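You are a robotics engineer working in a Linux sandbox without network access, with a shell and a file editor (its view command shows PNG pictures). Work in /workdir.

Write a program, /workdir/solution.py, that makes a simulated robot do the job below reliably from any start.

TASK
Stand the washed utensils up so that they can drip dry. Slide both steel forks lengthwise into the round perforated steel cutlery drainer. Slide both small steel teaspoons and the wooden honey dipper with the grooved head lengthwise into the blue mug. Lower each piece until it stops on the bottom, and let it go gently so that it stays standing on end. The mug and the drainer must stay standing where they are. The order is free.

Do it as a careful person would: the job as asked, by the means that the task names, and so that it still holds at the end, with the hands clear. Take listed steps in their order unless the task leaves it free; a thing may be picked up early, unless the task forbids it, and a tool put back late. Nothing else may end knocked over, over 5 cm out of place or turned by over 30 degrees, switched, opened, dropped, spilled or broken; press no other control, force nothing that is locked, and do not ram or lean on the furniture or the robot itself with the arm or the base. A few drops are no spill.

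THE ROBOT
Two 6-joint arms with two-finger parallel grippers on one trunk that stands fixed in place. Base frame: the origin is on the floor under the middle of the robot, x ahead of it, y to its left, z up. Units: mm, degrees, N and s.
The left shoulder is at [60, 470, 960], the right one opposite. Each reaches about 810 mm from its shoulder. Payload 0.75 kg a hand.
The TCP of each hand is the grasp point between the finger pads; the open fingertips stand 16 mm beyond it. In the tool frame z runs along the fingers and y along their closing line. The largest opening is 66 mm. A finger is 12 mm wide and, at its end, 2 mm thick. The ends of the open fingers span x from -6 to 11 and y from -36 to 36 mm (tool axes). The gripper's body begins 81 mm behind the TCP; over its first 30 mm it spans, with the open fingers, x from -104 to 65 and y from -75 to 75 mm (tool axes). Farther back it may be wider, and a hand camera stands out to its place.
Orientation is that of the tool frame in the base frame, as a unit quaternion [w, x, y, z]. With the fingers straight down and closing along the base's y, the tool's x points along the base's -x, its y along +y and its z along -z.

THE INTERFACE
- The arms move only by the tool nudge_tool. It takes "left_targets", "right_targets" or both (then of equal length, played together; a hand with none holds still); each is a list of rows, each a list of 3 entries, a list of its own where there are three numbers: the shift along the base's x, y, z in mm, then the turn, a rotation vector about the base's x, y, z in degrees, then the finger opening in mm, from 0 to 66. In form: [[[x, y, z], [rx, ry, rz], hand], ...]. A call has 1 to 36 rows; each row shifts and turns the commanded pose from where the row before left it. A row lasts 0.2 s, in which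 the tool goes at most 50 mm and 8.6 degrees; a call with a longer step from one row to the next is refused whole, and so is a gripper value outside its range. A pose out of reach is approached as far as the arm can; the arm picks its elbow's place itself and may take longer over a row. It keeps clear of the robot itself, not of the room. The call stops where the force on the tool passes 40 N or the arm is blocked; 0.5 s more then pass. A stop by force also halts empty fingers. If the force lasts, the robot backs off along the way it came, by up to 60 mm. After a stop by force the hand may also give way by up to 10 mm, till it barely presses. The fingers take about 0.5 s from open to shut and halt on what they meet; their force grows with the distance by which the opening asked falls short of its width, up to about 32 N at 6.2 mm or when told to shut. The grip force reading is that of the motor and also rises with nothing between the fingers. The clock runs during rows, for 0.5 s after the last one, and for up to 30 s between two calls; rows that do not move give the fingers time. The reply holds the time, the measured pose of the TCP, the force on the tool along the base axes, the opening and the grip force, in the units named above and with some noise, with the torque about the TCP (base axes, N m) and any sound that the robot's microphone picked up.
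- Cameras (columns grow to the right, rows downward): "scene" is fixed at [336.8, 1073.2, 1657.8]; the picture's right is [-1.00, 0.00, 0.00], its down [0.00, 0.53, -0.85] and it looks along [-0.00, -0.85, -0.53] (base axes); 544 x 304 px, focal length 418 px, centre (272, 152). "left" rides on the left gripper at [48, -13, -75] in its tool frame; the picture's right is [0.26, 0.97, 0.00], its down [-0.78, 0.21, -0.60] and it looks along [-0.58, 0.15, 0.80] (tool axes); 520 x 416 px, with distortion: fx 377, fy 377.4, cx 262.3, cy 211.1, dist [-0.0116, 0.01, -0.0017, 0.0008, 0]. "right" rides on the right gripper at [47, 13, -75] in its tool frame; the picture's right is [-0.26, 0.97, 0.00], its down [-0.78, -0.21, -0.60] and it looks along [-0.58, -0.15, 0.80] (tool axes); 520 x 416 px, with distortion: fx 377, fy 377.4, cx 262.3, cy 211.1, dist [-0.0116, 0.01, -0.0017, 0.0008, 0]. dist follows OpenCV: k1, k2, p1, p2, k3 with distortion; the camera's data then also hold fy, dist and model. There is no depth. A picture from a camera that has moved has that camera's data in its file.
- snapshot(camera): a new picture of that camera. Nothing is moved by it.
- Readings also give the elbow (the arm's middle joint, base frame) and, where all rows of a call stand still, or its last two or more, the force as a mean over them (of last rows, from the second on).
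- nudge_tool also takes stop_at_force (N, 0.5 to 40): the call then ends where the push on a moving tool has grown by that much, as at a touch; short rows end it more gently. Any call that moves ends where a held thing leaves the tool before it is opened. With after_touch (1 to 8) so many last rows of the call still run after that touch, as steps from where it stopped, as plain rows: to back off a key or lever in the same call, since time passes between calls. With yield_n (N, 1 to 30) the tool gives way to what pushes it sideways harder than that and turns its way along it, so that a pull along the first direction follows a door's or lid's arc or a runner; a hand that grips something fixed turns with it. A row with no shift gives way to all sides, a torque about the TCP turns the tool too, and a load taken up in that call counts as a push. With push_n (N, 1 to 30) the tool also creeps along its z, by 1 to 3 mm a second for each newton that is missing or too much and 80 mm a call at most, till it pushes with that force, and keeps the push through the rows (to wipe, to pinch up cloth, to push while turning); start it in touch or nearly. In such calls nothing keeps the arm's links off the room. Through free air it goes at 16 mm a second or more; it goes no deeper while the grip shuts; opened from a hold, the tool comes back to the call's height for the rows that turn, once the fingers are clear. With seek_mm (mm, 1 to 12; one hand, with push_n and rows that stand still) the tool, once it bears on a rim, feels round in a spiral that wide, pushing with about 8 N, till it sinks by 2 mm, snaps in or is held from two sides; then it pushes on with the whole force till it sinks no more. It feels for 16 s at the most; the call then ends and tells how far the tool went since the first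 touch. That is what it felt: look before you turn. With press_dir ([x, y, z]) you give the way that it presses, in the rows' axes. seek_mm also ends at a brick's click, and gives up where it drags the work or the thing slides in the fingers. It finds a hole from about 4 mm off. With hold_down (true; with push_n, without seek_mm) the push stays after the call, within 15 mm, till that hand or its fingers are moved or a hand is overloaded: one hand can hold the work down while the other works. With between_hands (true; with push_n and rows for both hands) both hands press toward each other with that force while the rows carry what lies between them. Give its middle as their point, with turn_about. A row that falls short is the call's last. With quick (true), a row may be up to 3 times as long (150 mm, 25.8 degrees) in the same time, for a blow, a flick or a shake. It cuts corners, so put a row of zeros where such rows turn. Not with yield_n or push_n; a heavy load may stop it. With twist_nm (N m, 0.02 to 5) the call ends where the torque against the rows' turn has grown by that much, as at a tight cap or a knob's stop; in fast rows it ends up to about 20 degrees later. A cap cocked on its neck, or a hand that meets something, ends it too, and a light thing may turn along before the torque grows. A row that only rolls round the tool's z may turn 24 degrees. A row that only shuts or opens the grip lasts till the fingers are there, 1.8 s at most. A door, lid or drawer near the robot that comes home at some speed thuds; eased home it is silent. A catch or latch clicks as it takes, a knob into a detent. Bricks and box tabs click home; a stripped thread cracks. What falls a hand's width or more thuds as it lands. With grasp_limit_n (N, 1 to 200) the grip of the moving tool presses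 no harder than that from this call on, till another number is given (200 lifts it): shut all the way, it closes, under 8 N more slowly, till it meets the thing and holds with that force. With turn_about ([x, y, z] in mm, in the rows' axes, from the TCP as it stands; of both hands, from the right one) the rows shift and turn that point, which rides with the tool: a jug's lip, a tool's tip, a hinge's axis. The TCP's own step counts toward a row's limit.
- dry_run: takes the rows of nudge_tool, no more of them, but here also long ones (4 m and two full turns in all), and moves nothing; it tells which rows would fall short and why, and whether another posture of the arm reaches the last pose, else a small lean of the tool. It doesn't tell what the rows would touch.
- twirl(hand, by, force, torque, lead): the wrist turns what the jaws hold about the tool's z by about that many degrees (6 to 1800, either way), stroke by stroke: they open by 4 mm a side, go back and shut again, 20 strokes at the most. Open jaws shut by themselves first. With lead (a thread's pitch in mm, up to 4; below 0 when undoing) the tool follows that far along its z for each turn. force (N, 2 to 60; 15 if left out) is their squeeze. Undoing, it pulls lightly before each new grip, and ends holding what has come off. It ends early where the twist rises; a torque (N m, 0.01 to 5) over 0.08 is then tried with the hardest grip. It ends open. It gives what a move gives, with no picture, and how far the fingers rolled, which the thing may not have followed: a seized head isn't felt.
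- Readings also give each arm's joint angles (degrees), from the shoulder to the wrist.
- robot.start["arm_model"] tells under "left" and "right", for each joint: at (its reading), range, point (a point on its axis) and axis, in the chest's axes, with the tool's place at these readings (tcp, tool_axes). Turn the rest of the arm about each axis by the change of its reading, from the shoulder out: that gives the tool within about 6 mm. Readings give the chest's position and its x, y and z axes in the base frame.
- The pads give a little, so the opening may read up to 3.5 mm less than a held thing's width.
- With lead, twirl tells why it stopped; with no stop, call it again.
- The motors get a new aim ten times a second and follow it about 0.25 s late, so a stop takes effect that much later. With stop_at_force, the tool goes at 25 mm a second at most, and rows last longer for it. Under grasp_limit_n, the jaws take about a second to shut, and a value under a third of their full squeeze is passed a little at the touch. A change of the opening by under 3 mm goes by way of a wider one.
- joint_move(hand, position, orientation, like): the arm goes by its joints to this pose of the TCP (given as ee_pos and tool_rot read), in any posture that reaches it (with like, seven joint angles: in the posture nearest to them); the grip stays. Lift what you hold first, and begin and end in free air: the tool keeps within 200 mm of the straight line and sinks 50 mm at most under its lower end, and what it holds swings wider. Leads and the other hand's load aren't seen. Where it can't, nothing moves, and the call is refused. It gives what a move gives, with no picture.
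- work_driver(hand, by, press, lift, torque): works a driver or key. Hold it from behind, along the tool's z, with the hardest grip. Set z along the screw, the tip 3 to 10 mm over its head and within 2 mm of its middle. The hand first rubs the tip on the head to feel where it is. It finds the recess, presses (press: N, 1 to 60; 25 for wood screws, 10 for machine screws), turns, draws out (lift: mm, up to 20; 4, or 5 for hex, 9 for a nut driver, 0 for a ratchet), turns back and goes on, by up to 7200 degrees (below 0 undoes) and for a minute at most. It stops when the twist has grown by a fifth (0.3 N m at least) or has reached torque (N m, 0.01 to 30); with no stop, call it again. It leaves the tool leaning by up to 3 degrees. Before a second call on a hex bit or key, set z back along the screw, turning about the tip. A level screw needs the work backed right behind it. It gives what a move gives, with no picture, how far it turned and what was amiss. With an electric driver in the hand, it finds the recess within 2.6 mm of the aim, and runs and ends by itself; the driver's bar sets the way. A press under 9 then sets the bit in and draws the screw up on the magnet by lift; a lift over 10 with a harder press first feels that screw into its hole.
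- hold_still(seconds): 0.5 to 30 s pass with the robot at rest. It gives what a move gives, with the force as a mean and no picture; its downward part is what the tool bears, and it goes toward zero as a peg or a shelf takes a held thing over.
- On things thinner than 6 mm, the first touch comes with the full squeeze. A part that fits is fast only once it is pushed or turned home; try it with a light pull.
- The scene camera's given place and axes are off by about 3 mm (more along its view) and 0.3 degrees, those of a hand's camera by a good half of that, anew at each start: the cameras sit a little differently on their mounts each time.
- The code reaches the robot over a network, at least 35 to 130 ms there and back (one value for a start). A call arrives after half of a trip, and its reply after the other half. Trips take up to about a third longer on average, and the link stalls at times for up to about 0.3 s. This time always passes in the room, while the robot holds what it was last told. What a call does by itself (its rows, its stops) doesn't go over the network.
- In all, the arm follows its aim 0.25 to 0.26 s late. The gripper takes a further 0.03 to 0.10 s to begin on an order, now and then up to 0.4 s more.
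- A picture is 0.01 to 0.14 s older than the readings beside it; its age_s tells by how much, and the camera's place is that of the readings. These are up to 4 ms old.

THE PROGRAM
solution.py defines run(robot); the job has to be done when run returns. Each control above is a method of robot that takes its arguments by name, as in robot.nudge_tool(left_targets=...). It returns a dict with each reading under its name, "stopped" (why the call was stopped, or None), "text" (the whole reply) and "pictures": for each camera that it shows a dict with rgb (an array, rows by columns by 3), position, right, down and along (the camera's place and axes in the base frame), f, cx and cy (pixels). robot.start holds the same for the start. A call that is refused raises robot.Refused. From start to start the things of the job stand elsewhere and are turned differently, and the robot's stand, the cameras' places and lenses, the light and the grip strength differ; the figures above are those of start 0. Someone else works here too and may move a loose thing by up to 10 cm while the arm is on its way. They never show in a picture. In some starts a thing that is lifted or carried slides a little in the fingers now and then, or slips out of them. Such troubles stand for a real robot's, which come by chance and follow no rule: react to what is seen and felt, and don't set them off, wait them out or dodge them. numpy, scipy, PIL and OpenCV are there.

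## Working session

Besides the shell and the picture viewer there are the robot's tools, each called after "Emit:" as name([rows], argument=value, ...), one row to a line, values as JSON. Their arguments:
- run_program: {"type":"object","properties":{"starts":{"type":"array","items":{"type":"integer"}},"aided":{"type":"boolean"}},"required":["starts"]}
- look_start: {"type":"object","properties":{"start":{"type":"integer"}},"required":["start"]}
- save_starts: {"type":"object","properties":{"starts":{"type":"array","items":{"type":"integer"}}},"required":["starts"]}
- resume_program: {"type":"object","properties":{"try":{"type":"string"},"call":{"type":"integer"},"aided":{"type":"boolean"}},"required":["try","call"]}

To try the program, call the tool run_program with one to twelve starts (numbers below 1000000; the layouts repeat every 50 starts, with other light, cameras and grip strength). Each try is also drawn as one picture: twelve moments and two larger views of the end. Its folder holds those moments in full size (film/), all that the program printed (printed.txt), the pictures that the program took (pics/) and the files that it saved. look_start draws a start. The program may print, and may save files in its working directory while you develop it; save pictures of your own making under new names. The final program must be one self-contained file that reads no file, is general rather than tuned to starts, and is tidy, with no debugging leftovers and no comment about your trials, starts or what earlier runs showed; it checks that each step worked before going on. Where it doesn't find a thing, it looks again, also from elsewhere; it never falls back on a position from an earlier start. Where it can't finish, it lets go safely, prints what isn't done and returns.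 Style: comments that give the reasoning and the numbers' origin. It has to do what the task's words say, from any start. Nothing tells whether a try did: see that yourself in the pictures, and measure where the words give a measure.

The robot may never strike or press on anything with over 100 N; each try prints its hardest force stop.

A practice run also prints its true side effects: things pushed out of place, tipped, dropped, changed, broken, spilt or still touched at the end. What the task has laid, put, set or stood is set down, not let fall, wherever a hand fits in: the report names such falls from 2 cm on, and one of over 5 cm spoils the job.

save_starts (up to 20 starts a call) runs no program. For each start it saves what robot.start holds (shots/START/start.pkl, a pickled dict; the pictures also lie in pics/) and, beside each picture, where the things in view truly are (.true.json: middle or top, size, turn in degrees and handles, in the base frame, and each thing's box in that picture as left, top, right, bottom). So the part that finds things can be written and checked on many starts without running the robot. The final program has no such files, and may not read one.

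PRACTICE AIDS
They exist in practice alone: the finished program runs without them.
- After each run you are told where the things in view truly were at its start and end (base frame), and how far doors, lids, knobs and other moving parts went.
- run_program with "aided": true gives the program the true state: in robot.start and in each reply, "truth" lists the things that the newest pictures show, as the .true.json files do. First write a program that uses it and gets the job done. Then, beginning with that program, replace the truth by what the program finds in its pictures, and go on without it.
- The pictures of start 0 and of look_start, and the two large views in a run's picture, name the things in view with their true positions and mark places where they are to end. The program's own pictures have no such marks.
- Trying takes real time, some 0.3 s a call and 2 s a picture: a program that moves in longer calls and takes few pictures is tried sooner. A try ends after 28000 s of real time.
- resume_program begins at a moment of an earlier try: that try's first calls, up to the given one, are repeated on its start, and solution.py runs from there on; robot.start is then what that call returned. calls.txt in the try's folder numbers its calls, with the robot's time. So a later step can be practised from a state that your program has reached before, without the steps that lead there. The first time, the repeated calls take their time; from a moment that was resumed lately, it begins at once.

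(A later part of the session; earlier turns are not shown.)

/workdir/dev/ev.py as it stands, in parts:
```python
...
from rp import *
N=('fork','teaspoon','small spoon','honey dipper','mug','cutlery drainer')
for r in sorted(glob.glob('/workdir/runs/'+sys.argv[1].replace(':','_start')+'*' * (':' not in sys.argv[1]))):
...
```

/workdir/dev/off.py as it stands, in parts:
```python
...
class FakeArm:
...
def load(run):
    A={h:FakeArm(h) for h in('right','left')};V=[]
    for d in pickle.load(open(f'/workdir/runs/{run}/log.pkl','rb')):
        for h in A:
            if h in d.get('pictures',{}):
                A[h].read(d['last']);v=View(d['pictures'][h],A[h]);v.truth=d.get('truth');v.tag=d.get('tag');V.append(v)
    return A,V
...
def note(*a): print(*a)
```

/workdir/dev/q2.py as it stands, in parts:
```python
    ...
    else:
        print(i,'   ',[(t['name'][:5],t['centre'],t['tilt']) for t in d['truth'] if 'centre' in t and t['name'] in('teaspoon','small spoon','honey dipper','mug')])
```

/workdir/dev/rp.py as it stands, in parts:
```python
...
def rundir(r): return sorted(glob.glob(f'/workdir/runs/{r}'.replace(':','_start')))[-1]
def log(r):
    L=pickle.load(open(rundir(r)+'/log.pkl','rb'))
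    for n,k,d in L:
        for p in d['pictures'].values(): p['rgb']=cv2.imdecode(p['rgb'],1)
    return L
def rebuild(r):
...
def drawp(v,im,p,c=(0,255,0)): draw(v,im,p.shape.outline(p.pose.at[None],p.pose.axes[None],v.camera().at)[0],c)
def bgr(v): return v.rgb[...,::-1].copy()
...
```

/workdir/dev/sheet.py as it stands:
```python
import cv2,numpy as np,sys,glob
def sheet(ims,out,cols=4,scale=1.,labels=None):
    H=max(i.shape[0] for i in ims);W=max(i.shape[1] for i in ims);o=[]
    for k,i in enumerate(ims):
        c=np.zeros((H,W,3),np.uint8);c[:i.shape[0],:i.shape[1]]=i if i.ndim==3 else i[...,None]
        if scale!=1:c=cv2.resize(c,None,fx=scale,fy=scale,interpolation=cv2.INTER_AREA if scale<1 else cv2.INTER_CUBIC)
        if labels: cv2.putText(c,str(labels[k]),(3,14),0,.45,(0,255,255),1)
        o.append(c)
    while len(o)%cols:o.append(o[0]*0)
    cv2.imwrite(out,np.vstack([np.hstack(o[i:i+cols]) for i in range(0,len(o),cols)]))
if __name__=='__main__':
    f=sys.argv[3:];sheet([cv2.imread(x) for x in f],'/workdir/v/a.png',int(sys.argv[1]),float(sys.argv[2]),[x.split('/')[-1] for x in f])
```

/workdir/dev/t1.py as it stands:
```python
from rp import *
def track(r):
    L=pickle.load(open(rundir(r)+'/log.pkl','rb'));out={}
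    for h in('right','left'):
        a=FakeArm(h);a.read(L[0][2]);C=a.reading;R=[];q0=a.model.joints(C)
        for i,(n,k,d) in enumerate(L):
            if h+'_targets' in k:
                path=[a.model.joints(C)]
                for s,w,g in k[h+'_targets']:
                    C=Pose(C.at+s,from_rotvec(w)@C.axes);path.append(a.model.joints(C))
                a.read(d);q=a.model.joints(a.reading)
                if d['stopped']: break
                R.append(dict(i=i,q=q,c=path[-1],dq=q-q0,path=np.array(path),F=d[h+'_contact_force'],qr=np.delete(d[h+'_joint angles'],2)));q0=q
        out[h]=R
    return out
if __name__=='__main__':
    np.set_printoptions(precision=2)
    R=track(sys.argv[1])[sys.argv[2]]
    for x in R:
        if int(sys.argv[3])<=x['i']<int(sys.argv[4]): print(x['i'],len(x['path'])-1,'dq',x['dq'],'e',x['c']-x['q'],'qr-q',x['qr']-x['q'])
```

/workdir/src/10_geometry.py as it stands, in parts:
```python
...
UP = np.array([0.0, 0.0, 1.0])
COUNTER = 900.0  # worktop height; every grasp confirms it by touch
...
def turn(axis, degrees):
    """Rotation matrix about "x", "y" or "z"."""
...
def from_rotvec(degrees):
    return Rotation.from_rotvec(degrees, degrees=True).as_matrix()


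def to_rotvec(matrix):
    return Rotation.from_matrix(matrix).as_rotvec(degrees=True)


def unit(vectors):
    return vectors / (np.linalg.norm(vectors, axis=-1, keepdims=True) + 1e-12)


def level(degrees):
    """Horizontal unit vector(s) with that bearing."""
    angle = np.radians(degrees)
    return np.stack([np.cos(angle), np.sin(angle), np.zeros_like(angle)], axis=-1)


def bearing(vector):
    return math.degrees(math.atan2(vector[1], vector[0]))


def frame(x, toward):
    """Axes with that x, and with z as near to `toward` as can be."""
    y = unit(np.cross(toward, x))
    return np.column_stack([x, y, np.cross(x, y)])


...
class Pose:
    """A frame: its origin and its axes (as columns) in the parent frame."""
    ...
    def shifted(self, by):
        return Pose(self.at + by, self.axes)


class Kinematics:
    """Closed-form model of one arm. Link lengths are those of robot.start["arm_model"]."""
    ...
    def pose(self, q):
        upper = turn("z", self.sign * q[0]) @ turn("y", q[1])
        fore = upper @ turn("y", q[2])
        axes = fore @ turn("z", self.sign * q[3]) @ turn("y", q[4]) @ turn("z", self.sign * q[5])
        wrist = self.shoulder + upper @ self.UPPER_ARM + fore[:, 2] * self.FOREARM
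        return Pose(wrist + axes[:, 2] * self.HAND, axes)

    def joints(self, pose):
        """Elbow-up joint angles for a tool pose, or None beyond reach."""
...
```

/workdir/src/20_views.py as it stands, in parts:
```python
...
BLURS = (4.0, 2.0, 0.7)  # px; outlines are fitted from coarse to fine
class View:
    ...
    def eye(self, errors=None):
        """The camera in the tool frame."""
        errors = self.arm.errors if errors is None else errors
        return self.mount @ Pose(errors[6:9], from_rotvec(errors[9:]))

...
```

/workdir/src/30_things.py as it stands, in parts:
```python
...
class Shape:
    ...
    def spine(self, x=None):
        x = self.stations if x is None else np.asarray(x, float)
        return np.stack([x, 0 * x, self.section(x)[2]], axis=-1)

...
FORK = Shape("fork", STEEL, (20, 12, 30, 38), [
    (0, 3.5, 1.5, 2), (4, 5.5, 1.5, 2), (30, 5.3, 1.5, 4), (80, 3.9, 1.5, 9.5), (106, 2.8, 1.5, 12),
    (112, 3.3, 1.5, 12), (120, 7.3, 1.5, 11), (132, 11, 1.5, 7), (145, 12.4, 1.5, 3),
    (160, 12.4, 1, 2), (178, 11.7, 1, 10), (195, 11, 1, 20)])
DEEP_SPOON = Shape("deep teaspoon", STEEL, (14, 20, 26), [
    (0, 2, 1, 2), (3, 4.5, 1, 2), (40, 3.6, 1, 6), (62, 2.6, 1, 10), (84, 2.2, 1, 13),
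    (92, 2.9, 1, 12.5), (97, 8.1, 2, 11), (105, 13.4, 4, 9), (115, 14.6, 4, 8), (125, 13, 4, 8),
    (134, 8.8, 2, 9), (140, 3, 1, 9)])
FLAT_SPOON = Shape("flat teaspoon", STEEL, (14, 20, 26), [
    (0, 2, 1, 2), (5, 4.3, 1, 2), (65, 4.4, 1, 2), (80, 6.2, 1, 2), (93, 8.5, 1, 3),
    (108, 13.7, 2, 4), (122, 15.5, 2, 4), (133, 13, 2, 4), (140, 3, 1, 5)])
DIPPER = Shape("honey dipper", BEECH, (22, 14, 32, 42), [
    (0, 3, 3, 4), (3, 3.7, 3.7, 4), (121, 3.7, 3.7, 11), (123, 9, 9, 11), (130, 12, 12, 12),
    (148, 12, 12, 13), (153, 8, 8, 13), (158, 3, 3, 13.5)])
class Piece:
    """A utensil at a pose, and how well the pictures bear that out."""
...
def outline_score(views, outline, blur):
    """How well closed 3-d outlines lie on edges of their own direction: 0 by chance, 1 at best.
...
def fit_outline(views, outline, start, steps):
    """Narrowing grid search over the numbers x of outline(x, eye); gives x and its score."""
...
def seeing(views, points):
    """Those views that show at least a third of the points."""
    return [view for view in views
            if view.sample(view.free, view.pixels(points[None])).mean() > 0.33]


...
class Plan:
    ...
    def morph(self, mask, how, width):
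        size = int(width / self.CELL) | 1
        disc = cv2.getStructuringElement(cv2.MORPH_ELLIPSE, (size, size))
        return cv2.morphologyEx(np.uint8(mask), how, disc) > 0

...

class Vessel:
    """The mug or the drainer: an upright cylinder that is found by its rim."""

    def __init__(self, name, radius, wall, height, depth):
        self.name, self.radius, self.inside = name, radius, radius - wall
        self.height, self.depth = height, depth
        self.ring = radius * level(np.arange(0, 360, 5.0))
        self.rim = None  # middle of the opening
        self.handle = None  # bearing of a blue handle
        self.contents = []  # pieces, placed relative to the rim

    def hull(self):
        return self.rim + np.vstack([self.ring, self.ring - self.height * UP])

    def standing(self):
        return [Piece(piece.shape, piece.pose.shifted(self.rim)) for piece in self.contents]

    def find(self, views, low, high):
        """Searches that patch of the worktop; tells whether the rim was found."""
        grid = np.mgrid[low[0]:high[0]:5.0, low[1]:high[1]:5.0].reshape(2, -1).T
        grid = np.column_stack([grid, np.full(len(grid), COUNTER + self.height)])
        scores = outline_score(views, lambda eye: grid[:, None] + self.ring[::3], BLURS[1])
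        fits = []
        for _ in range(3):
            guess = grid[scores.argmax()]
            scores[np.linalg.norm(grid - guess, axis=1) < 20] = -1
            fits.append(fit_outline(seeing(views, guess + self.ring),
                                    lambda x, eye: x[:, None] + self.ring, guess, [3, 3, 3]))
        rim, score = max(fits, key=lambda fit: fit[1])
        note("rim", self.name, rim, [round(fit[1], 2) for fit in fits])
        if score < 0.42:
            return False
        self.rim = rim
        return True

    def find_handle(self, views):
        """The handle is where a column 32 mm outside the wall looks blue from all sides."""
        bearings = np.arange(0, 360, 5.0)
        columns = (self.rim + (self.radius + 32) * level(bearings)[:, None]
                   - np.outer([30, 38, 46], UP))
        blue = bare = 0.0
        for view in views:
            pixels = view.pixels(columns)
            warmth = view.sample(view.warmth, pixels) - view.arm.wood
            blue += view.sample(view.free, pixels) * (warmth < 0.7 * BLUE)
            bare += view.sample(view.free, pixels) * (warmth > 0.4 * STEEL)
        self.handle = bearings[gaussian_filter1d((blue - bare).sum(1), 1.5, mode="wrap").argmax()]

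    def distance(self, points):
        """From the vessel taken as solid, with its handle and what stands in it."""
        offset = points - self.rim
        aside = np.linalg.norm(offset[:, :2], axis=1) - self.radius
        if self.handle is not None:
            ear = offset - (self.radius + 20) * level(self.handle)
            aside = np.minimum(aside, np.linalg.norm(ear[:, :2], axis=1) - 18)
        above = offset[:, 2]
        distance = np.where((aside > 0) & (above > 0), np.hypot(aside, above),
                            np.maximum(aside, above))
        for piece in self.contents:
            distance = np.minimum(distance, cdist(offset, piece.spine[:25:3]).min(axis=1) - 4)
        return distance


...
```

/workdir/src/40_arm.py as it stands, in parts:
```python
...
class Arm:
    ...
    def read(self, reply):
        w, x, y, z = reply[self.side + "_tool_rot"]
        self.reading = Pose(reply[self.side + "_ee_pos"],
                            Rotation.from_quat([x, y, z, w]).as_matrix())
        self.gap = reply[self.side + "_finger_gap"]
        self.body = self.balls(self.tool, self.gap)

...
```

```bash
cd /workdir && cat > dev/t2.py <<'E'
from t1 import *
np.set_printoptions(precision=2)
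def jac(m,q):
    P=m.pose(q);J=[]
    for s in np.eye(6):
        Q=m.pose(q+1e-3*s);J.append(np.r_[(Q.at-P.at)/1000/np.radians(1e-3),to_rotvec(Q.axes@P.axes.T)/1e-3])
    return np.array(J)
def data(r,h):
    L=pickle.load(open(rundir(r)+'/log.pkl','rb'));R=track(r)[h];m=Kinematics(h,START)
    for x in R:
        d=L[x['i']][2];x['J']=jac(m,x['q']);x['tau']=x['J']@np.r_[d[h+'_contact_force'],d[h+'_wrist_torque']]
    return R
if __name__=='__main__':
    for x in data(sys.argv[1],sys.argv[2]):
        if int(sys.argv[3])<=x['i']<int(sys.argv[4]): print(x['i'],len(x['path'])-1,'q',x['q'][1:3],'dc',(x['path'][-1]-x['path'][0])[:5],'dq',x['dq'][:5],'tau',x['tau'][:5])
E
python3 dev/t2.py 012:2 left 165 206
```

```text
166 28 q [  4.65 102.71] dc [ 24.39  27.16   6.2  -29.75 -29.65] dq [ 22.75  27.75   6.9  -27.31 -27.25] tau [-0.17  1.12  4.86 -0.13  3.03]
168 4 q [  5.25 107.44] dc [ 0.39  1.05  5.12  0.45 -7.21] dq [ 0.32  0.6   4.73  0.38 -7.12] tau [-0.24 -2.22 -2.63 -0.13 -0.42]
170 3 q [  6.27 108.22] dc [ 0.02  1.25  0.6  -0.69 -2.1 ] dq [ 0.01  1.02  0.79 -0.21 -2.16] tau [ 0.18 -2.58 -2.74  0.27 -0.32]
171 2 q [  6.69 108.33] dc [ 0.    0.21  0.25 -0.01 -0.46] dq [ 0.07  0.42  0.1  -0.12 -0.58] tau [-0.08 -2.44 -2.72  0.08 -0.38]
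172 2 q [  6.94 108.35] dc [ 0.    0.21  0.24 -0.01 -0.46] dq [ 0.04  0.25  0.02 -0.05 -0.16] tau [-0.28 -2.31 -2.39  0.01 -0.26]
173 2 q [  7.18 108.73] dc [ 0.    0.22  0.24 -0.01 -0.46] dq [-0.02  0.25  0.39  0.02 -0.63] tau [-0.25 -2.44 -2.56  0.03 -0.28]
174 2 q [  7.33 108.87] dc [ 0.    0.22  0.24 -0.01 -0.46] dq [ 0.03  0.15  0.14  0.01 -0.29] tau [ 0.03 -2.2  -2.51  0.13 -0.36]
175 2 q [  7.31 108.92] dc [ 0.    0.22  0.23 -0.01 -0.46] dq [ 0.01 -0.02  0.05 -0.07 -0.18] tau [-0.46 -6.1  -7.19  0.04 -1.36]
176 2 q [  7.12 109.21] dc [ 0.    0.23  0.23 -0.01 -0.46] dq [-0.04 -0.2   0.29  0.05 -0.45] tau [-0.88 -7.37 -7.62 -0.18 -0.99]
177 1 q [  7.02 109.32] dc [ 0.   -0.45 -0.46 -0.02  0.91] dq [ 0.02 -0.09  0.11 -0.01 -0.02] tau [-0.09 -2.34 -0.81 -0.14  0.4 ]
178 3 q [  7.08 109.29] dc [0. 0. 0. 0. 0.] dq [ 0.21  0.05 -0.03 -0.32  0.6 ] tau [-0.11 -1.97 -0.15  0.05  0.87]
180 7 q [  3.57 101.89] dc [-0.01 -6.01 -7.69  0.21 11.53] dq [ 0.03 -3.5  -7.4  -0.09 10.95] tau [ 0.28  3.28  2.81 -0.05 -0.01]
182 17 q [25.78 53.53] dc [ 50.65  22.12 -45.95 -46.74  13.37] dq [ 51.31  22.21 -48.35 -46.8   14.26] tau [-3.86  1.86  5.72  0.94  5.04]
184 6 q [39.11 42.26] dc [ -6.33  13.29 -10.75 -34.6  -13.02] dq [ -5.99  13.33 -11.27 -33.41 -13.66] tau [-5.29 -0.47  3.11  1.09  6.22]
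186 4 q [39.71 49.  ] dc [ 0.79 -0.38  5.7  -2.69  1.48] dq [ 0.35  0.6   6.74 -2.85  0.43] tau [ 5.49  2.36 -2.25 -0.54 -5.61]
187 2 q [38.72 49.27] dc [ 0.06 -1.65  0.96 -0.51 -0.19] dq [ 0.04 -1.    0.27 -0.52  0.09] tau [ 3.08  3.11 -0.66  0.04 -3.86]
188 10 q [39.07 59.78] dc [ 0.03  3.29  9.92 -3.27 -0.98] dq [ 0.28  0.35 10.5  -3.1  -1.04] tau [ 0.65 -2.48 -1.83 -0.82 -0.07]
189 6 q [41.86 61.9 ] dc [-0.62  2.95  1.76 -1.1   0.05] dq [-0.56  2.79  2.12 -0.99 -0.26] tau [ 1.01 -2.98 -2.58 -1.22 -0.85]
190 2 q [42.05 62.01] dc [ 0.    0.16  0.2  -0.12  0.  ] dq [ 0.02  0.2   0.11 -0.26  0.17] tau [ 1.13 -3.21 -2.62 -1.25 -0.79]
191 2 q [42.12 62.08] dc [ 0.    0.16  0.2  -0.12  0.  ] dq [-0.01  0.07  0.08 -0.05 -0.02] tau [ 1.4  -2.86 -2.59 -1.21 -0.98]
192 2 q [42.29 62.3 ] dc [ 0.    0.16  0.19 -0.12  0.  ] dq [ 0.    0.17  0.22 -0.3   0.07] tau [ 1.32 -3.19 -2.52 -1.21 -0.6 ]
193 2 q [42.19 62.83] dc [ 0.    0.17  0.19 -0.11  0.  ] dq [-0.01 -0.1   0.53 -0.43 -0.17] tau [ 0.96 -3.75 -3.12 -1.56 -0.84]
194 2 q [42.27 63.07] dc [ 0.    0.17  0.18 -0.11  0.  ] dq [-0.03  0.08  0.24 -0.28  0.03] tau [ 0.8  -3.45 -2.94 -1.54 -0.77]
195 2 q [42.42 63.28] dc [ 0.    0.17  0.18 -0.11  0.  ] dq [-0.03  0.14  0.21  0.06  0.1 ] tau [ 1.17 -3.38 -2.79 -1.43 -0.48]
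196 2 q [42.75 63.55] dc [ 0.    0.18  0.17 -0.11  0.  ] dq [-0.01  0.33  0.27 -0.12 -0.06] tau [ 0.74 -3.45 -2.75 -1.42 -0.4 ]
197 2 q [42.92 63.69] dc [ 0.    0.18  0.17 -0.11  0.01] dq [-0.04  0.18  0.14  0.05 -0.08] tau [ 1.19 -3.66 -2.89 -1.4  -0.39]
198 2 q [43.   64.47] dc [ 0.    0.18  0.16 -0.11  0.01] dq [ 0.03  0.08  0.78 -0.11  0.04] tau [ 0.37 -2.26 -2.02 -1.05 -0.38]
199 2 q [43.2 64.7] dc [ 0.    0.19  0.16 -0.11  0.01] dq [0.01 0.2  0.23 0.04 0.05] tau [ 0.94 -2.39 -2.39 -1.15 -0.71]
200 2 q [43.29 64.8 ] dc [ 0.    0.19  0.15 -0.11  0.01] dq [ 0.    0.08  0.1   0.02 -0.09] tau [ 0.26 -2.46 -1.28 -0.53  0.65]
202 3 q [43.53 64.86] dc [0. 0. 0. 0. 0.] dq [-0.04  0.25  0.06 -0.12 -0.04] tau [-3.35 -1.82  1.2   0.52  2.6 ]
203 3 q [43.55 64.82] dc [0. 0. 0. 0. 0.] dq [ 0.    0.02 -0.04  0.01  0.  ] tau [-3.31 -1.76  1.52  0.65  2.89]
204 7 q [40.96 67.33] dc [ 5.11 -4.92  3.06  2.18  5.02] dq [ 5.03 -2.6   2.51  1.85  4.83] tau [ 4.4   3.35 -2.08 -1.09 -5.1 ]
205 4 q [37.78 61.29] dc [-0.01 -3.43 -6.65  2.16  0.22] dq [ 0.03 -3.18 -6.04  1.89  0.75] tau [-0.73  4.42  3.2   1.65  0.58]
```

```bash
cd /workdir && python3 - <<'E'
import sys;sys.path.insert(0,'dev')
from t1 import *
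np.set_printoptions(precision=2)
L=pickle.load(open(rundir('012:2')+'/log.pkl','rb'))
R={x['i']:x for x in track('012:2')['left']}
for i in (182,184,186,187,188):
    print(i,L[i][2]['t'],L[i][2]['left_ee_pos'],L[i][2]['left_joint angles'],'sum',np.sum([r[0] for r in L[i][1]['left_targets']],0))
    if i!=182:
      for r,p in zip(L[i][1]['left_targets'],R[i]['path'][1:]): print('    ',np.array(r[0]),np.array(r[1]),p)
print(L[186][2]['text'][:300])
E
```

```text
182 289.5 [299.8, -14.8, 1122.9] [78.6, 25.8, 0.0, 53.5, -44.3, 85.0, -107.0] sum [ -95.6  -300.03  140.91]
184 291.3 [416.6, -48.6, 1169.7] [72.6, 39.3, 0.0, 41.9, -77.7, 71.5, -116.9] sum [117.47 -32.78  48.37]
     [26.07 -6.92  9.86] [ 1.32 -7.47 -0.69] [  77.47   25.99   55.14  -52.08   79.18 -106.85]
     [22.81 -6.56  9.47] [ 2.18 -7.29 -0.69] [  76.56   28.37   53.42  -59.05   76.85 -108.26]
     [22.85 -6.49  9.56] [ 2.68 -7.23 -0.68] [  75.36   30.99   51.44  -66.     74.37 -109.83]
     [22.87 -6.43  9.67] [ 3.15 -7.16 -0.63] [  73.89   33.88   49.03  -72.89   71.73 -111.61]
     [22.86 -6.38  9.82] [ 3.61 -7.07 -0.56] [  72.15   37.11   45.97  -79.67   68.88 -113.69]
     [0 0 0] [0 0 0] [  72.15   37.11   45.97  -79.67   68.88 -113.69]
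186 292.7 [415.4, -49.4, 1129.5] [72.9, 39.8, 0.0, 48.9, -80.6, 71.8, -109.7] sum [ -6.19   2.67 -24.87]
     [-3.62  2.58 -8.42] [-0.17  0.07  0.85] [  72.56   36.56   48.52  -80.56   69.76 -111.21]
     [-1.97  0.31 -6.21] [-0.27 -0.26  0.36] [  72.81   36.44   50.1   -81.46   70.06 -109.22]
     [ -0.6   -0.22 -10.24] [ 0.1  -0.18  0.43] [  72.94   36.72   51.67  -82.36   70.36 -107.23]
     [0 0 0] [0 0 0] [  72.94   36.72   51.67  -82.36   70.36 -107.23]
187 293.6 [414.4, -46.2, 1139.9] [72.9, 38.8, 0.0, 49.1, -81.1, 71.8, -108.2] sum [-2.07  4.71 12.62]
     [-2.07  4.71 12.62] [-2.52 -0.6  -0.01] [  73.     35.07   52.63  -82.87   70.17 -105.23]
     [0 0 0] [0 0 0] [  73.     35.07   52.63  -82.87   70.17 -105.23]
188 296.2 [411.0, -44.6, 1080.1] [73.2, 39.2, 0.0, 59.6, -84.2, 70.8, -97.1] sum [  1.14  -5.19 -87.11]
     [  0.37  -2.36 -11.9 ] [ 0.46  0.19 -0.24] [  73.     35.49   54.02  -83.28   69.79 -103.87]
     [  0.65  -2.29 -15.85] [0.85 0.32 0.02] [  73.01   36.3    55.4   -83.68   69.67 -102.52]
     [  0.37  -1.23 -13.13] [0.61 0.25 0.05] [  73.01   36.9    56.66  -84.07   69.6  -101.22]
     [-0.04  0.11 -7.73] [0.11 0.1  0.05] [  73.02   37.07   57.78  -84.44   69.53 -100.  ]
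     [-0.04  0.11 -7.72] [0.11 0.1  0.04] [ 73.02  37.27  58.84 -84.79  69.46 -98.8 ]
     [-0.04  0.11 -7.71] [0.11 0.1  0.03] [ 73.02  37.49  59.85 -85.14  69.39 -97.63]
     [-0.04  0.11 -7.7 ] [0.11 0.1  0.03] [ 73.03  37.75  60.8  -85.48  69.33 -96.48]
     [-0.04  0.11 -7.69] [0.11 0.1  0.02] [ 73.03  38.04  61.7  -85.81  69.26 -95.36]
     [-0.03  0.12 -7.68] [0.11 0.1  0.02] [ 73.03  38.36  62.56 -86.13  69.19 -94.25]
     [0 0 0] [0 0 0] [ 73.03  38.36  62.56 -86.13  69.19 -94.25]
t: 292.7
left_ee_pos: [415.4, -49.4, 1129.5]
left_tool_rot: [-0.08, 0.749, -0.113, 0.647]
left_contact_force: [8.6, -28.1, 4.4]
left_wrist_torque: [-0.02, 0.16, 0.02]
left_finger_gap: 8.1
left_gripper_force: 32.1
left_joint angles: [72.9, 39.8, 0.0, 48.9, -80.6, 71.8, -109.7]
left_elbow: [130.1, 242
```

```bash
cd /workdir && cat > dev/t3.py <<'E'
from rp import *
from scipy.optimize import least_squares
np.set_printoptions(precision=2)
def calls(r,h):
    L=pickle.load(open(rundir(r)+'/log.pkl','rb'));a=FakeArm(h);a.read(L[0][2]);C=a.reading;R=[]
    for i,(n,k,d) in enumerate(L):
        if h+'_targets' in k:
            q0=a.model.joints(a.reading);path=[C]
            for s,w,g in k[h+'_targets']: C=Pose(C.at+s,from_rotvec(w)@C.axes);path.append(C)
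            a.read(d)
            if d['stopped']: break
            R.append(dict(i=i,q=a.model.joints(a.reading),q0=q0,path=path,P=a.reading))
    return a.model,R
def grav(m,q):
    P=m.pose(q);up=turn('z',m.sign*q[0])@turn('y',q[1]);fo=up@turn('y',q[2]);ax=up[:,1]
    t=lambda a,v:np.cross(v,-UP)@a
    z=P.axes[:,2];a5=(fo@turn('z',m.sign*q[3]))[:,1]
    return [[0],[t(ax,up@m.UPPER_ARM/300),t(ax,fo[:,2]),t(ax,z)],[t(ax,fo[:,2]),t(ax,z)],[t(m.sign*fo[:,2],z)],[t(a5,z)],[t(m.sign*z,P.axes[:,0])]]
def fit(r,h,show=()):
    m,R=calls(r,h)
    for x in R:
        x['g']=grav(m,x['q']);J=[m.joints(p) for p in x['path'][-4:]];d=J[-1]-J[0] if all(j is not None for j in J) else 0*x['q']
        x['s']=np.sign(d)*(np.abs(x['q']-x['q0'])>.15)*(np.abs(d)>.15)*(np.sign(d)==np.sign(x['q']-x['q0']))
    def res(o,out=False):
        E=[]
        for x in R:
            c=m.joints(Pose(x['path'][-1].at+o[:3],x['path'][-1].axes@from_rotvec(o[3:])));E.append(c-x['q'] if c is not None else np.full(6,9.))
        E=np.array(E);rs=[];co=[];F=[]
        for j in range(6):
            X=np.array([[x['s'][j],1]+x['g'][j] for x in R]);w=X[:,0]!=0
            for _ in range(3):
                c=np.linalg.lstsq(X*w[:,None],E[:,j]*w,rcond=None)[0];e=E[:,j]-X@c;w=(X[:,0]!=0)/np.sqrt(1+(e/.2)**2)
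            rs.append(e*w);co.append(c);F.append(e+X[:,0]*c[0])
        return (np.array(rs),co,np.array(F).T) if out else np.concatenate(rs)
    o=least_squares(res,np.zeros(6),diff_step=None,x_scale=[5,5,5,1,1,1]).x;rs,co,F=res(o,True)
    print(r,h,o,'rms',rs.std(1),*co)
    for x,f in zip(R,F):
        if x['i'] in show: print(x['i'],x['s'],f)
if __name__=='__main__':
    fit('012:2','left',range(180,206))
    for s in '013': fit('012:'+s,'left')
    for s in '0123': fit('012:'+s,'right')
E
python3 dev/t3.py
```

```text
012:2 left [ -1.76   0.6    7.64   1.13  -0.43 -23.59] rms [0.07 0.1  0.1  0.09 0.1  0.11] [0.16 0.07 0.  ] [ 1.03  0.81 -0.69 -1.79 -0.12] [ 0.44 -2.08  2.07  0.05] [ 0.17 -0.02 -0.46] [ 0.25 -0.22 -0.41] [ 0.18 23.65  0.03]
180 [-0. -1. -1.  0.  1. -0.] [-0.01 -0.98 -0.43  0.2   0.24 -0.27]
182 [ 1.  1. -1. -1.  1. -1.] [-0.06  0.66 -0.61  0.07  0.25 -0.52]
184 [-1.  1. -1. -1. -1. -1.] [-0.22  0.9  -0.45 -0.42 -0.19  0.08]
186 [ 1.  1.  1. -1.  1.  1.] [ 0.21 -0.49 -0.74 -0.25  0.58 -0.07]
187 [ 0. -1.  1. -1. -0.  1.] [ 0.23 -1.15 -0.05 -0.18  0.28  0.03]
188 [-0.  1.  1. -1. -0.  1.] [-0.03  1.1   0.55 -0.16 -0.01  0.49]
189 [-1.  1.  1. -1.  0.  1.] [-0.1   1.06  0.54 -0.22  0.17  0.4 ]
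190 [ 0.  1.  0. -0.  0.  1.] [-0.12  1.01  0.66 -0.07 -0.01  0.4 ]
191 [ 0.  0.  0. -0.  0.  0.] [-0.11  1.09  0.81 -0.13  0.01  0.63]
192 [ 0.  1.  1. -0.  0.  1.] [-0.11  1.07  0.81  0.06 -0.08  0.63]
193 [ 0.  0.  1. -0.  0.  1.] [-0.1   1.31  0.49  0.38  0.08  0.46]
194 [ 0.  0.  1. -0.  0.  1.] [-0.07  1.38  0.46  0.55  0.05  0.21]
195 [ 0.  0.  1. -0.  0.  1.] [-0.04  1.4   0.45  0.38 -0.06  0.42]
196 [ 0.  1.  1. -0.  0.  1.] [-0.03  1.23  0.39  0.4  -0.02  0.2 ]
197 [ 0.  1.  0. -0.  0.  1.] [0.01 1.22 0.44 0.24 0.06 0.29]
198 [ 0.  0.  1. -0.  0.  1.] [-0.03  1.3  -0.15  0.24  0.   -0.12]
199 [ 0.  1.  1. -0.  0.  1.] [-0.04  1.27 -0.19  0.1  -0.05 -0.07]
200 [ 0.  0.  0. -0.  0.  0.] [-0.04  1.36 -0.12 -0.02  0.04  0.22]
202 [0. 0. 0. 0. 0. 0.] [-0.01  1.11 -0.17  0.09  0.08  0.06]
203 [0. 0. 0. 0. 0. 0.] [-0.01  1.09 -0.13  0.09  0.08  0.08]
204 [ 1. -1.  1.  1.  1. -1.] [ 0.04 -1.16  0.22  0.23  0.32 -0.15]
205 [-0. -1. -1.  1.  1. -1.] [ 0.01 -0.96 -1.12  0.34  0.07 -0.26]
012:0 left [-1.09  0.88  8.28  0.81 -0.96 49.82] rms [0.05 0.09 0.08 0.1  0.09 0.1 ] [ 0.19 -0.02  0.  ] [ 0.97 -0.57 -0.73 -0.28 -0.11] [ 0.46 -0.21 -0.06 -0.02] [ 0.18 -0.06 -0.31] [ 0.24 -0.07 -0.42] [  0.29 -49.88  -0.14]
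012:1 left [ -1.03   3.22   9.79   1.79   0.14 -68.98] rms [0.06 0.09 0.09 0.1  0.11 0.1 ] [ 0.17 -0.2   0.  ] [ 0.95 -0.11 -1.01 -0.9  -0.04] [ 0.38  1.58 -1.76  0.1 ] [ 0.17  0.   -0.21] [ 0.27 -0.12 -0.29] [ 0.12 68.76 -0.29]
012:3 left [ 0.55 -1.28  9.51  1.12 -0.49 -9.07] rms [0.06 0.09 0.1  0.08 0.1  0.1 ] [ 0.11 -0.03  0.  ] [ 1.   -0.17 -0.65 -0.38 -0.03] [ 0.49 -0.8  -0.   -0.23] [ 0.14  0.09 -0.8 ] [ 0.25 -0.01  0.11] [ 0.19  9.07 -0.67]
012:0 right [-1.61 -1.66  7.11 -0.77 -0.77 -8.92] rms [0.05 0.08 0.11 0.09 0.1  0.09] [0.15 0.03 0.  ] [ 1.09 -0.05 -1.1  -0.74 -0.22] [ 0.46 -1.25  1.06 -0.19] [ 0.19 -0.03 -0.31] [ 0.27 -0.04 -0.14] [ 0.17 -8.94 -0.01]
012:1 right [ 1.87  1.31  3.92 -0.57 -0.69 -6.38] rms [0.05 0.08 0.12 0.08 0.1  0.11] [0.17 0.15 0.  ] [ 0.99  2.26 -1.22 -2.56 -0.16] [ 0.37 -2.86  2.51 -0.37] [ 0.12 -0.1  -0.3 ] [ 0.24 -0.19 -0.39] [ 0.15 -6.14  0.67]
012:2 right [ 0.83 -1.44  6.5  -1.04 -0.5   3.18] rms [0.06 0.09 0.12 0.1  0.12 0.1 ] [ 0.18 -0.17  0.  ] [ 0.96  0.11 -0.82 -0.83 -0.02] [ 0.49 -3.29  2.81 -0.19] [ 0.31 -0.   -0.53] [ 0.19 -0.05 -0.23] [0.25 3.1  0.48]
012:3 right [ -0.21   0.5    5.63  -0.55  -0.67 -32.89] rms [0.06 0.08 0.11 0.11 0.1  0.12] [ 0.06 -0.07  0.  ] [ 1.14  1.82 -0.75 -2.54 -0.24] [ 0.33 -3.46  3.27 -0.05] [ 0.14 -0.01 -0.73] [ 0.13 -0.26 -0.56] [  0.2  -32.77   1.06]
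```

```bash
cd /workdir; python3 dev/rp.py 012:1 4 0.75 52 137 184 228 58 144 190 234
```

```text
(no output)
```

View /workdir/v/a.png

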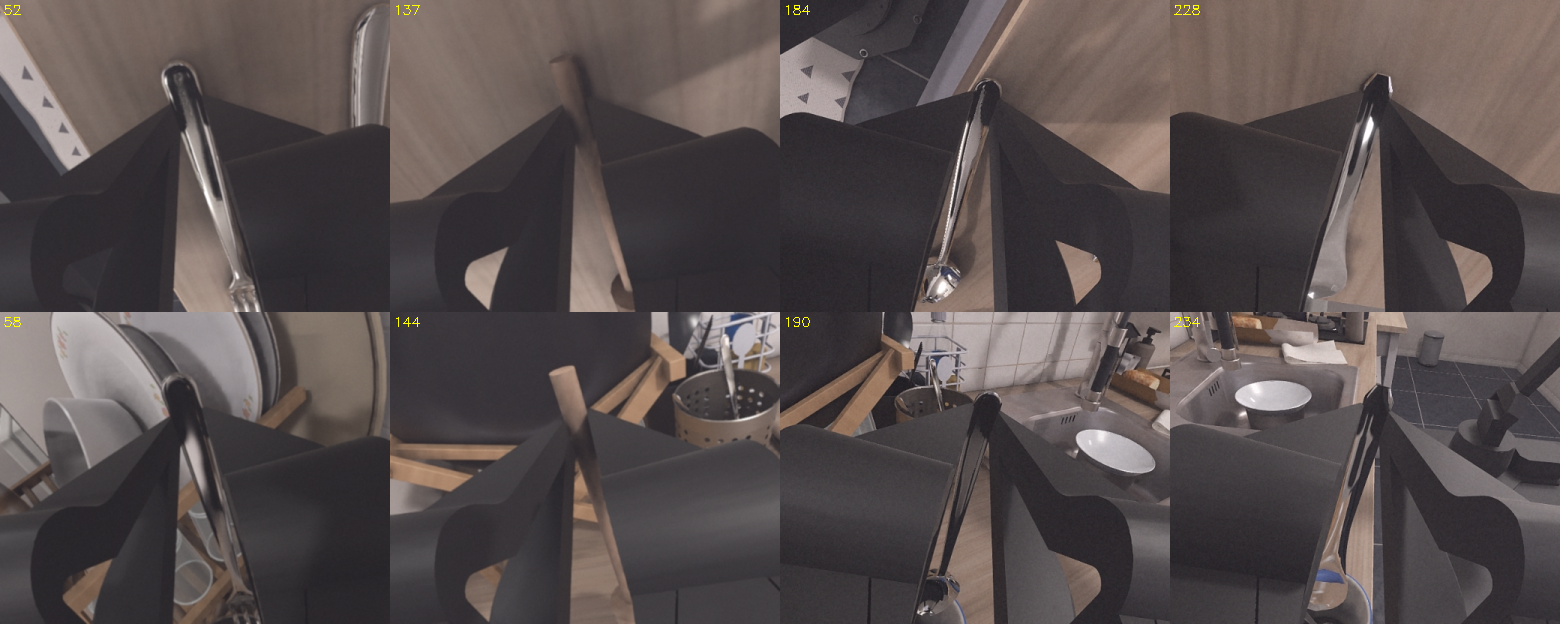

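```bash
cd /workdir && python3 - <<'E'
import re
s=open('src/30_things.py').read()
a=s.index('class Vessel:');b=s.index('    def find_handle')
s=s[:a]+'''class Vessel:
    """The mug or the drainer: an upright cylinder that is found by its rim."""

    def __init__(self, name, radius, height, depth, shapes):
        self.name, self.radius, self.inside = name, radius, radius - 2.5
        self.height, self.depth = height, depth
        self.shapes = shapes  # what belongs in it
        self.ring = radius * level(np.arange(0, 360, 5.0))
        self.rim = None  # middle of the opening
        self.handle = None  # bearing of a blue handle
        self.contents = []  # pieces, placed relative to the rim

    def hull(self):
        return self.rim + np.vstack([self.ring, self.ring - self.height * UP])

    def find(self, views, low, high):
        """The rim's middle within that patch of the worktop, or None. A single view cannot tell
        height from distance, so it keeps the height that is known."""
        single = len(views) == 1
        grid = np.mgrid[low[0]:high[0]:4.0, low[1]:high[1]:4.0].reshape(2, -1).T
        grid = np.insert(grid, 2, self.rim[2] if single else COUNTER + self.height, axis=1)
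        scores = np.concatenate([
            outline_score(views, lambda eye: part[:, None] + self.ring[::3], BLURS[1])
            for part in np.array_split(grid, 4)])
        fits = []
        for _ in range(3):
            guess = grid[scores.argmax()]
            scores[np.linalg.norm(grid - guess, axis=1) < 20] = -1
            fits.append(fit_outline(seeing(views, guess + self.ring),
                                    lambda x, eye: x[:, None] + self.ring,
                                    guess, [3, 3, 0 if single else 3]))
        rim, score = max(fits, key=lambda fit: fit[1])
        note("rim", self.name, rim, [round(fit[1], 2) for fit in fits])
        return rim if score > 0.31 else None

    def fit_standing(self, views, shape):
        """Ways in which such a piece may be standing head down in the vessel, with their scores."""
        tip, rest = shape.spine([shape.length, shape.length - 1.1 * self.depth])
        own = frame(unit(rest - tip), UP)

        def poses(x):
            # x: the foot's place and its height over the bottom, where the handle passes the
            # rim's level, and the roll about the line between the two.
            foot = x[:, :3] - self.depth * UP
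            along = unit(np.insert(x[:, 3:5], 2, 0, axis=1) - foot)
            side = unit(np.cross(UP, along))
            roll = Rotation.from_euler("x", x[:, 5:], degrees=True).as_matrix()
            axes = np.stack([along, side, np.cross(along, side)], axis=2) @ roll @ own.T
            return foot - axes @ tip, axes

        def outline(x, eye):
            eye = eye - self.rim
            points = shape.outline(*poses(x), eye)
            through = points + (eye - points) * (points[..., 2:] / (points[..., 2:] - eye[2]))
            behind_wall = (points[..., 2] < 0) & (np.linalg.norm(through, axis=2) > self.radius)
            return self.rim + points + 1e4 * behind_wall[..., None]  # out of the picture

        grid = np.array([(*foot, 0, *(self.inside - 2) * level(turned)[:2], roll)
                         for foot in disc(self.inside - 3, self.inside / 7)[:, :2]
                         for turned in range(0, 360, 6) for roll in (0, 90, 180, 270)])
        scores = np.concatenate([outline_score(views, partial(outline, part), BLURS[0])
                                 for part in np.array_split(grid, 20)])
        finds = []
        for _ in range(6):
            guess = grid[scores.argmax()]
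            scores[np.abs(grid - guess)[:, :5].max(axis=1) < 15] = -1
            x, score = fit_outline(views, outline, guess, [3, 3, 1.5, 1.5, 1.5, 20])
            finds.append(Piece(shape, Pose(*(part[0] for part in poses(x[None]))), score))
        return finds

'''+s[b:]
open('src/30_things.py','w').write(s)
s=open('src/10_geometry.py').read()
s=s.replace('''def bearing(vector):''','''def disc(radius, spacing):
    """Level points that fill a circle round the origin evenly."""
    return np.vstack([reach * level(np.linspace(0, 360, int(6.3 * reach / spacing) + 1, False))
                      for reach in np.arange(0, radius, spacing)])


def bearing(vector):''')
open('src/10_geometry.py','w').write(s)
s=open('src/30_things.py').read()
s=s.replace("disc = cv2.getStructuringElement","kernel = cv2.getStructuringElement").replace("how, disc)","how, kernel)")
open('src/30_things.py','w').write(s)
E
cat > dev/s1.py <<'E'
from rp import *
import off
off.note=lambda*a:0
ims=[];lab=[]
for r in sys.argv[1:]:
    A,V=rebuild(r);txt=open(rundir(r)+'/printed.txt').read();I=sorted(V)
    for m in re.finditer(r'\[(\d+)\] rim (mug|drainer) \[(.*?)\]',txt):
        i=max(j for j in I if j<=int(m[1]))
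        if i<45 or V[i].gap<40: continue
        vs=[V[j] for j in I[I.index(i)-2:I.index(i)+1]];c=np.array(m[3].split(),float)
        ve=Vessel('mug',38,95,88,[DIPPER,DEEP_SPOON,FLAT_SPOON]) if m[2]=='mug' else Vessel('drainer',57,135,132,[FORK])
        ve.rim=c;ve.rim=ve.find(vs,c-40,c+40);t=time.time()
        F=sorted([p for s in ve.shapes for p in ve.fit_standing(vs,s)],key=lambda p:-p.score)
        K=[]
        for p in F:
            if not any(np.mean(cdist(p.spine,o.spine).min(1)<8)>.5 for o in K): K.append(p)
        T=vs[-1].truth;g=[t for t in T if 'top' in t and (t['name']=='mug')==(m[2]=='mug')]
        tc=np.array(g[0]['top'])+[0,0,ve.depth] if g else np.array([t for t in T if t['name']=='cutlery drainer'][0]['centre'])+[0,0,68]
        print(r,i,m[2],round(time.time()-t,1),'s', [(p.shape.name[:4],round(p.score,2),*[int(v) for v in p.middle]) for p in K[:5]])
        print('      true',[(t['name'][:4],*[int(v) for v in t['centre']-tc]) for t in T if 'centre' in t and t['name'] in('fork','teaspoon','small spoon','honey dipper') and np.linalg.norm(t['centre']-tc)<80])
        for v in vs[:2]:
            im=bgr(v)
            for p,c in zip(K[:3],[(0,255,0),(0,255,255),(0,0,255)]): drawp(v,im,Piece(p.shape,p.pose.shifted(ve.rim)),c)
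            ims.append(im[30:390,80:440]);lab.append(f'{r} {i}')
sheet(ims[:10],'/workdir/v/a.png',5,.85,lab)
E
python3 dev/s1.py 012:1 012:0 012:2 012:3
```

```text
012:1 81 drainer 2.6 s [('fork', 0.36, -6, 9, -56), ('fork', 0.25, -17, 41, -38), ('fork', 0.17, 3, -47, -37), ('fork', 0.16, -51, 0, -39)]
      true [('fork', -6, 6, -52)]
012:1 123 drainer 2.5 s [('fork', 0.27, 18, -23, -50), ('fork', 0.2, 0, 38, -43), ('fork', 0.19, 39, -23, -32), ('fork', 0.18, -3, 19, -56), ('fork', 0.16, 40, -24, -31)]
      true [('fork', 2, 10, -52), ('fork', 16, -26, -46)]
012:1 167 mug 7.6 s [('hone', 0.42, 28, 0, -10), ('deep', 0.35, -6, -37, -21), ('flat', 0.25, 18, -32, -24), ('hone', 0.24, -2, -35, -14), ('flat', 0.24, 6, -35, -17)]
      true [('hone', 29, 0, -10)]
012:1 213 mug 7.6 s [('hone', 0.41, 29, 0, -9), ('deep', 0.39, 18, -11, -30), ('flat', 0.3, 24, -15, -20), ('hone', 0.26, 27, -7, -10), ('hone', 0.19, 16, -6, -19)]
      true [('teas', 16, -10, -26), ('hone', 29, 0, -10)]
012:1 259 mug 7.8 s [('flat', 0.55, -2, -9, -32), ('flat', 0.32, 3, -20, -28), ('hone', 0.31, 29, 0, -9), ('flat', 0.27, 33, -4, -19), ('flat', 0.25, 30, 13, -16)]
      true [('teas', 16, -10, -26), ('smal', -2, -11, -33), ('hone', 29, 0, -10)]
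012:0 79 drainer 2.5 s [('fork', 0.34, 10, 3, -58), ('fork', 0.19, 29, 15, -43)]
      true [('fork', 9, 2, -52)]
012:0 117 drainer 2.6 s [('fork', 0.4, -29, -24, -42), ('fork', 0.26, 14, 0, -56), ('fork', 0.25, 48, 4, -35), ('fork', 0.25, 38, 0, -37), ('fork', 0.21, 26, -13, -46)]
      true [('fork', 9, 1, -52), ('fork', 16, -13, -49)]
012:0 163 mug 7.6 s [('hone', 0.44, 30, 0, -8), ('flat', 0.28, 7, -35, -20), ('hone', 0.26, -9, -34, -8), ('deep', 0.23, 0, -34, -23), ('flat', 0.23, 21, -29, -24)]
      true [('hone', 29, -1, -10)]
012:0 212 mug 7.6 s [('hone', 0.43, 29, -1, -7), ('deep', 0.38, -3, 38, -16), ('deep', 0.24, 28, 10, -27), ('hone', 0.23, -8, 32, -11)]
      true [('hone', 29, -1, -10)]
012:0 258 mug 7.5 s [('flat', 0.47, 0, -8, -33), ('hone', 0.38, 30, -1, -3), ('deep', 0.23, 5, -22, -30), ('deep', 0.2, -6, -16, -31)]
      true [('smal', 0, -10, -33), ('hone', 29, -2, -10)]
012:2 80 drainer 2.7 s [('fork', 0.41, 17, -9, -56), ('fork', 0.23, 40, -8, -42), ('fork', 0.19, 17, -7, -46), ('fork', 0.16, 35, -20, -41)]
      true [('fork', 14, -12, -50)]
012:2 118 drainer 2.6 s [('fork', 0.26, 16, -8, -51), ('fork', 0.26, 41, -8, -37), ('fork', 0.23, 55, -8, -36), ('fork', 0.22, 36, -6, -32), ('fork', 0.22, 48, -10, -32)]
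      true [('fork', 14, -12, -50), ('fork', 9, -11, -51)]
012:2 163 mug 7.2 s [('hone', 0.46, 4, 29, -7), ('deep', 0.35, 0, -36, -18), ('flat', 0.28, 9, 32, -19), ('flat', 0.28, -4, -33, -24), ('hone', 0.16, 9, 26, -20)]
      true [('hone', 5, 28, -11)]
012:2 211 mug 6.8 s [('hone', 0.41, -19, 5, -16), ('deep', 0.32, 7, -9, -28), ('hone', 0.32, -21, 27, -13), ('flat', 0.28, 16, -18, -23)]
      true [('teas', 8, -10, -29), ('hone', -18, 6, -20)]
012:2 253 mug 6.9 s [('hone', 0.41, -19, 8, -19), ('deep', 0.28, 15, -9, -30), ('hone', 0.28, -25, 12, -9), ('flat', 0.27, 25, -9, -19), ('hone', 0.26, -28, 7, -18)]
      true [('teas', 15, -9, -26), ('smal', -24, -6, -20), ('hone', -18, 9, -20)]
012:3 82 drainer 2.4 s [('fork', 0.3, 33, 23, -37), ('fork', 0.2, 41, 24, -38), ('fork', 0.18, 37, 12, -40)]
      true [('fork', 31, 20, -38)]
012:3 124 drainer 2.4 s [('fork', 0.28, 33, 22, -36), ('fork', 0.23, 28, 0, -51), ('fork', 0.2, 33, -19, -42)]
      true [('fork', 31, 20, -38), ('fork', 31, -19, -41)]
012:3 168 mug 7.1 s [('hone', 0.46, 25, 18, -8), ('flat', 0.22, 30, -11, -22), ('deep', 0.21, 34, 2, -22), ('hone', 0.14, 28, 12, -18)]
      true [('hone', 24, 16, -10)]
012:3 213 mug 6.8 s [('hone', 0.33, 25, 15, -10), ('flat', 0.27, -6, 29, -19), ('flat', 0.24, 19, 24, -20), ('deep', 0.22, 7, 22, -22)]
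      true [('teas', -4, 23, -25), ('hone', 24, 16, -10)]
012:3 255 mug 8.0 s [('flat', 0.34, 20, -5, -31), ('flat', 0.32, 32, 0, -25), ('hone', 0.31, 25, 14, -14), ('deep', 0.27, -10, 19, -30), ('deep', 0.26, 11, -4, -31)]
      true [('teas', -7, 21, -26), ('smal', 15, -4, -28), ('hone', 25, 16, -10)]
```

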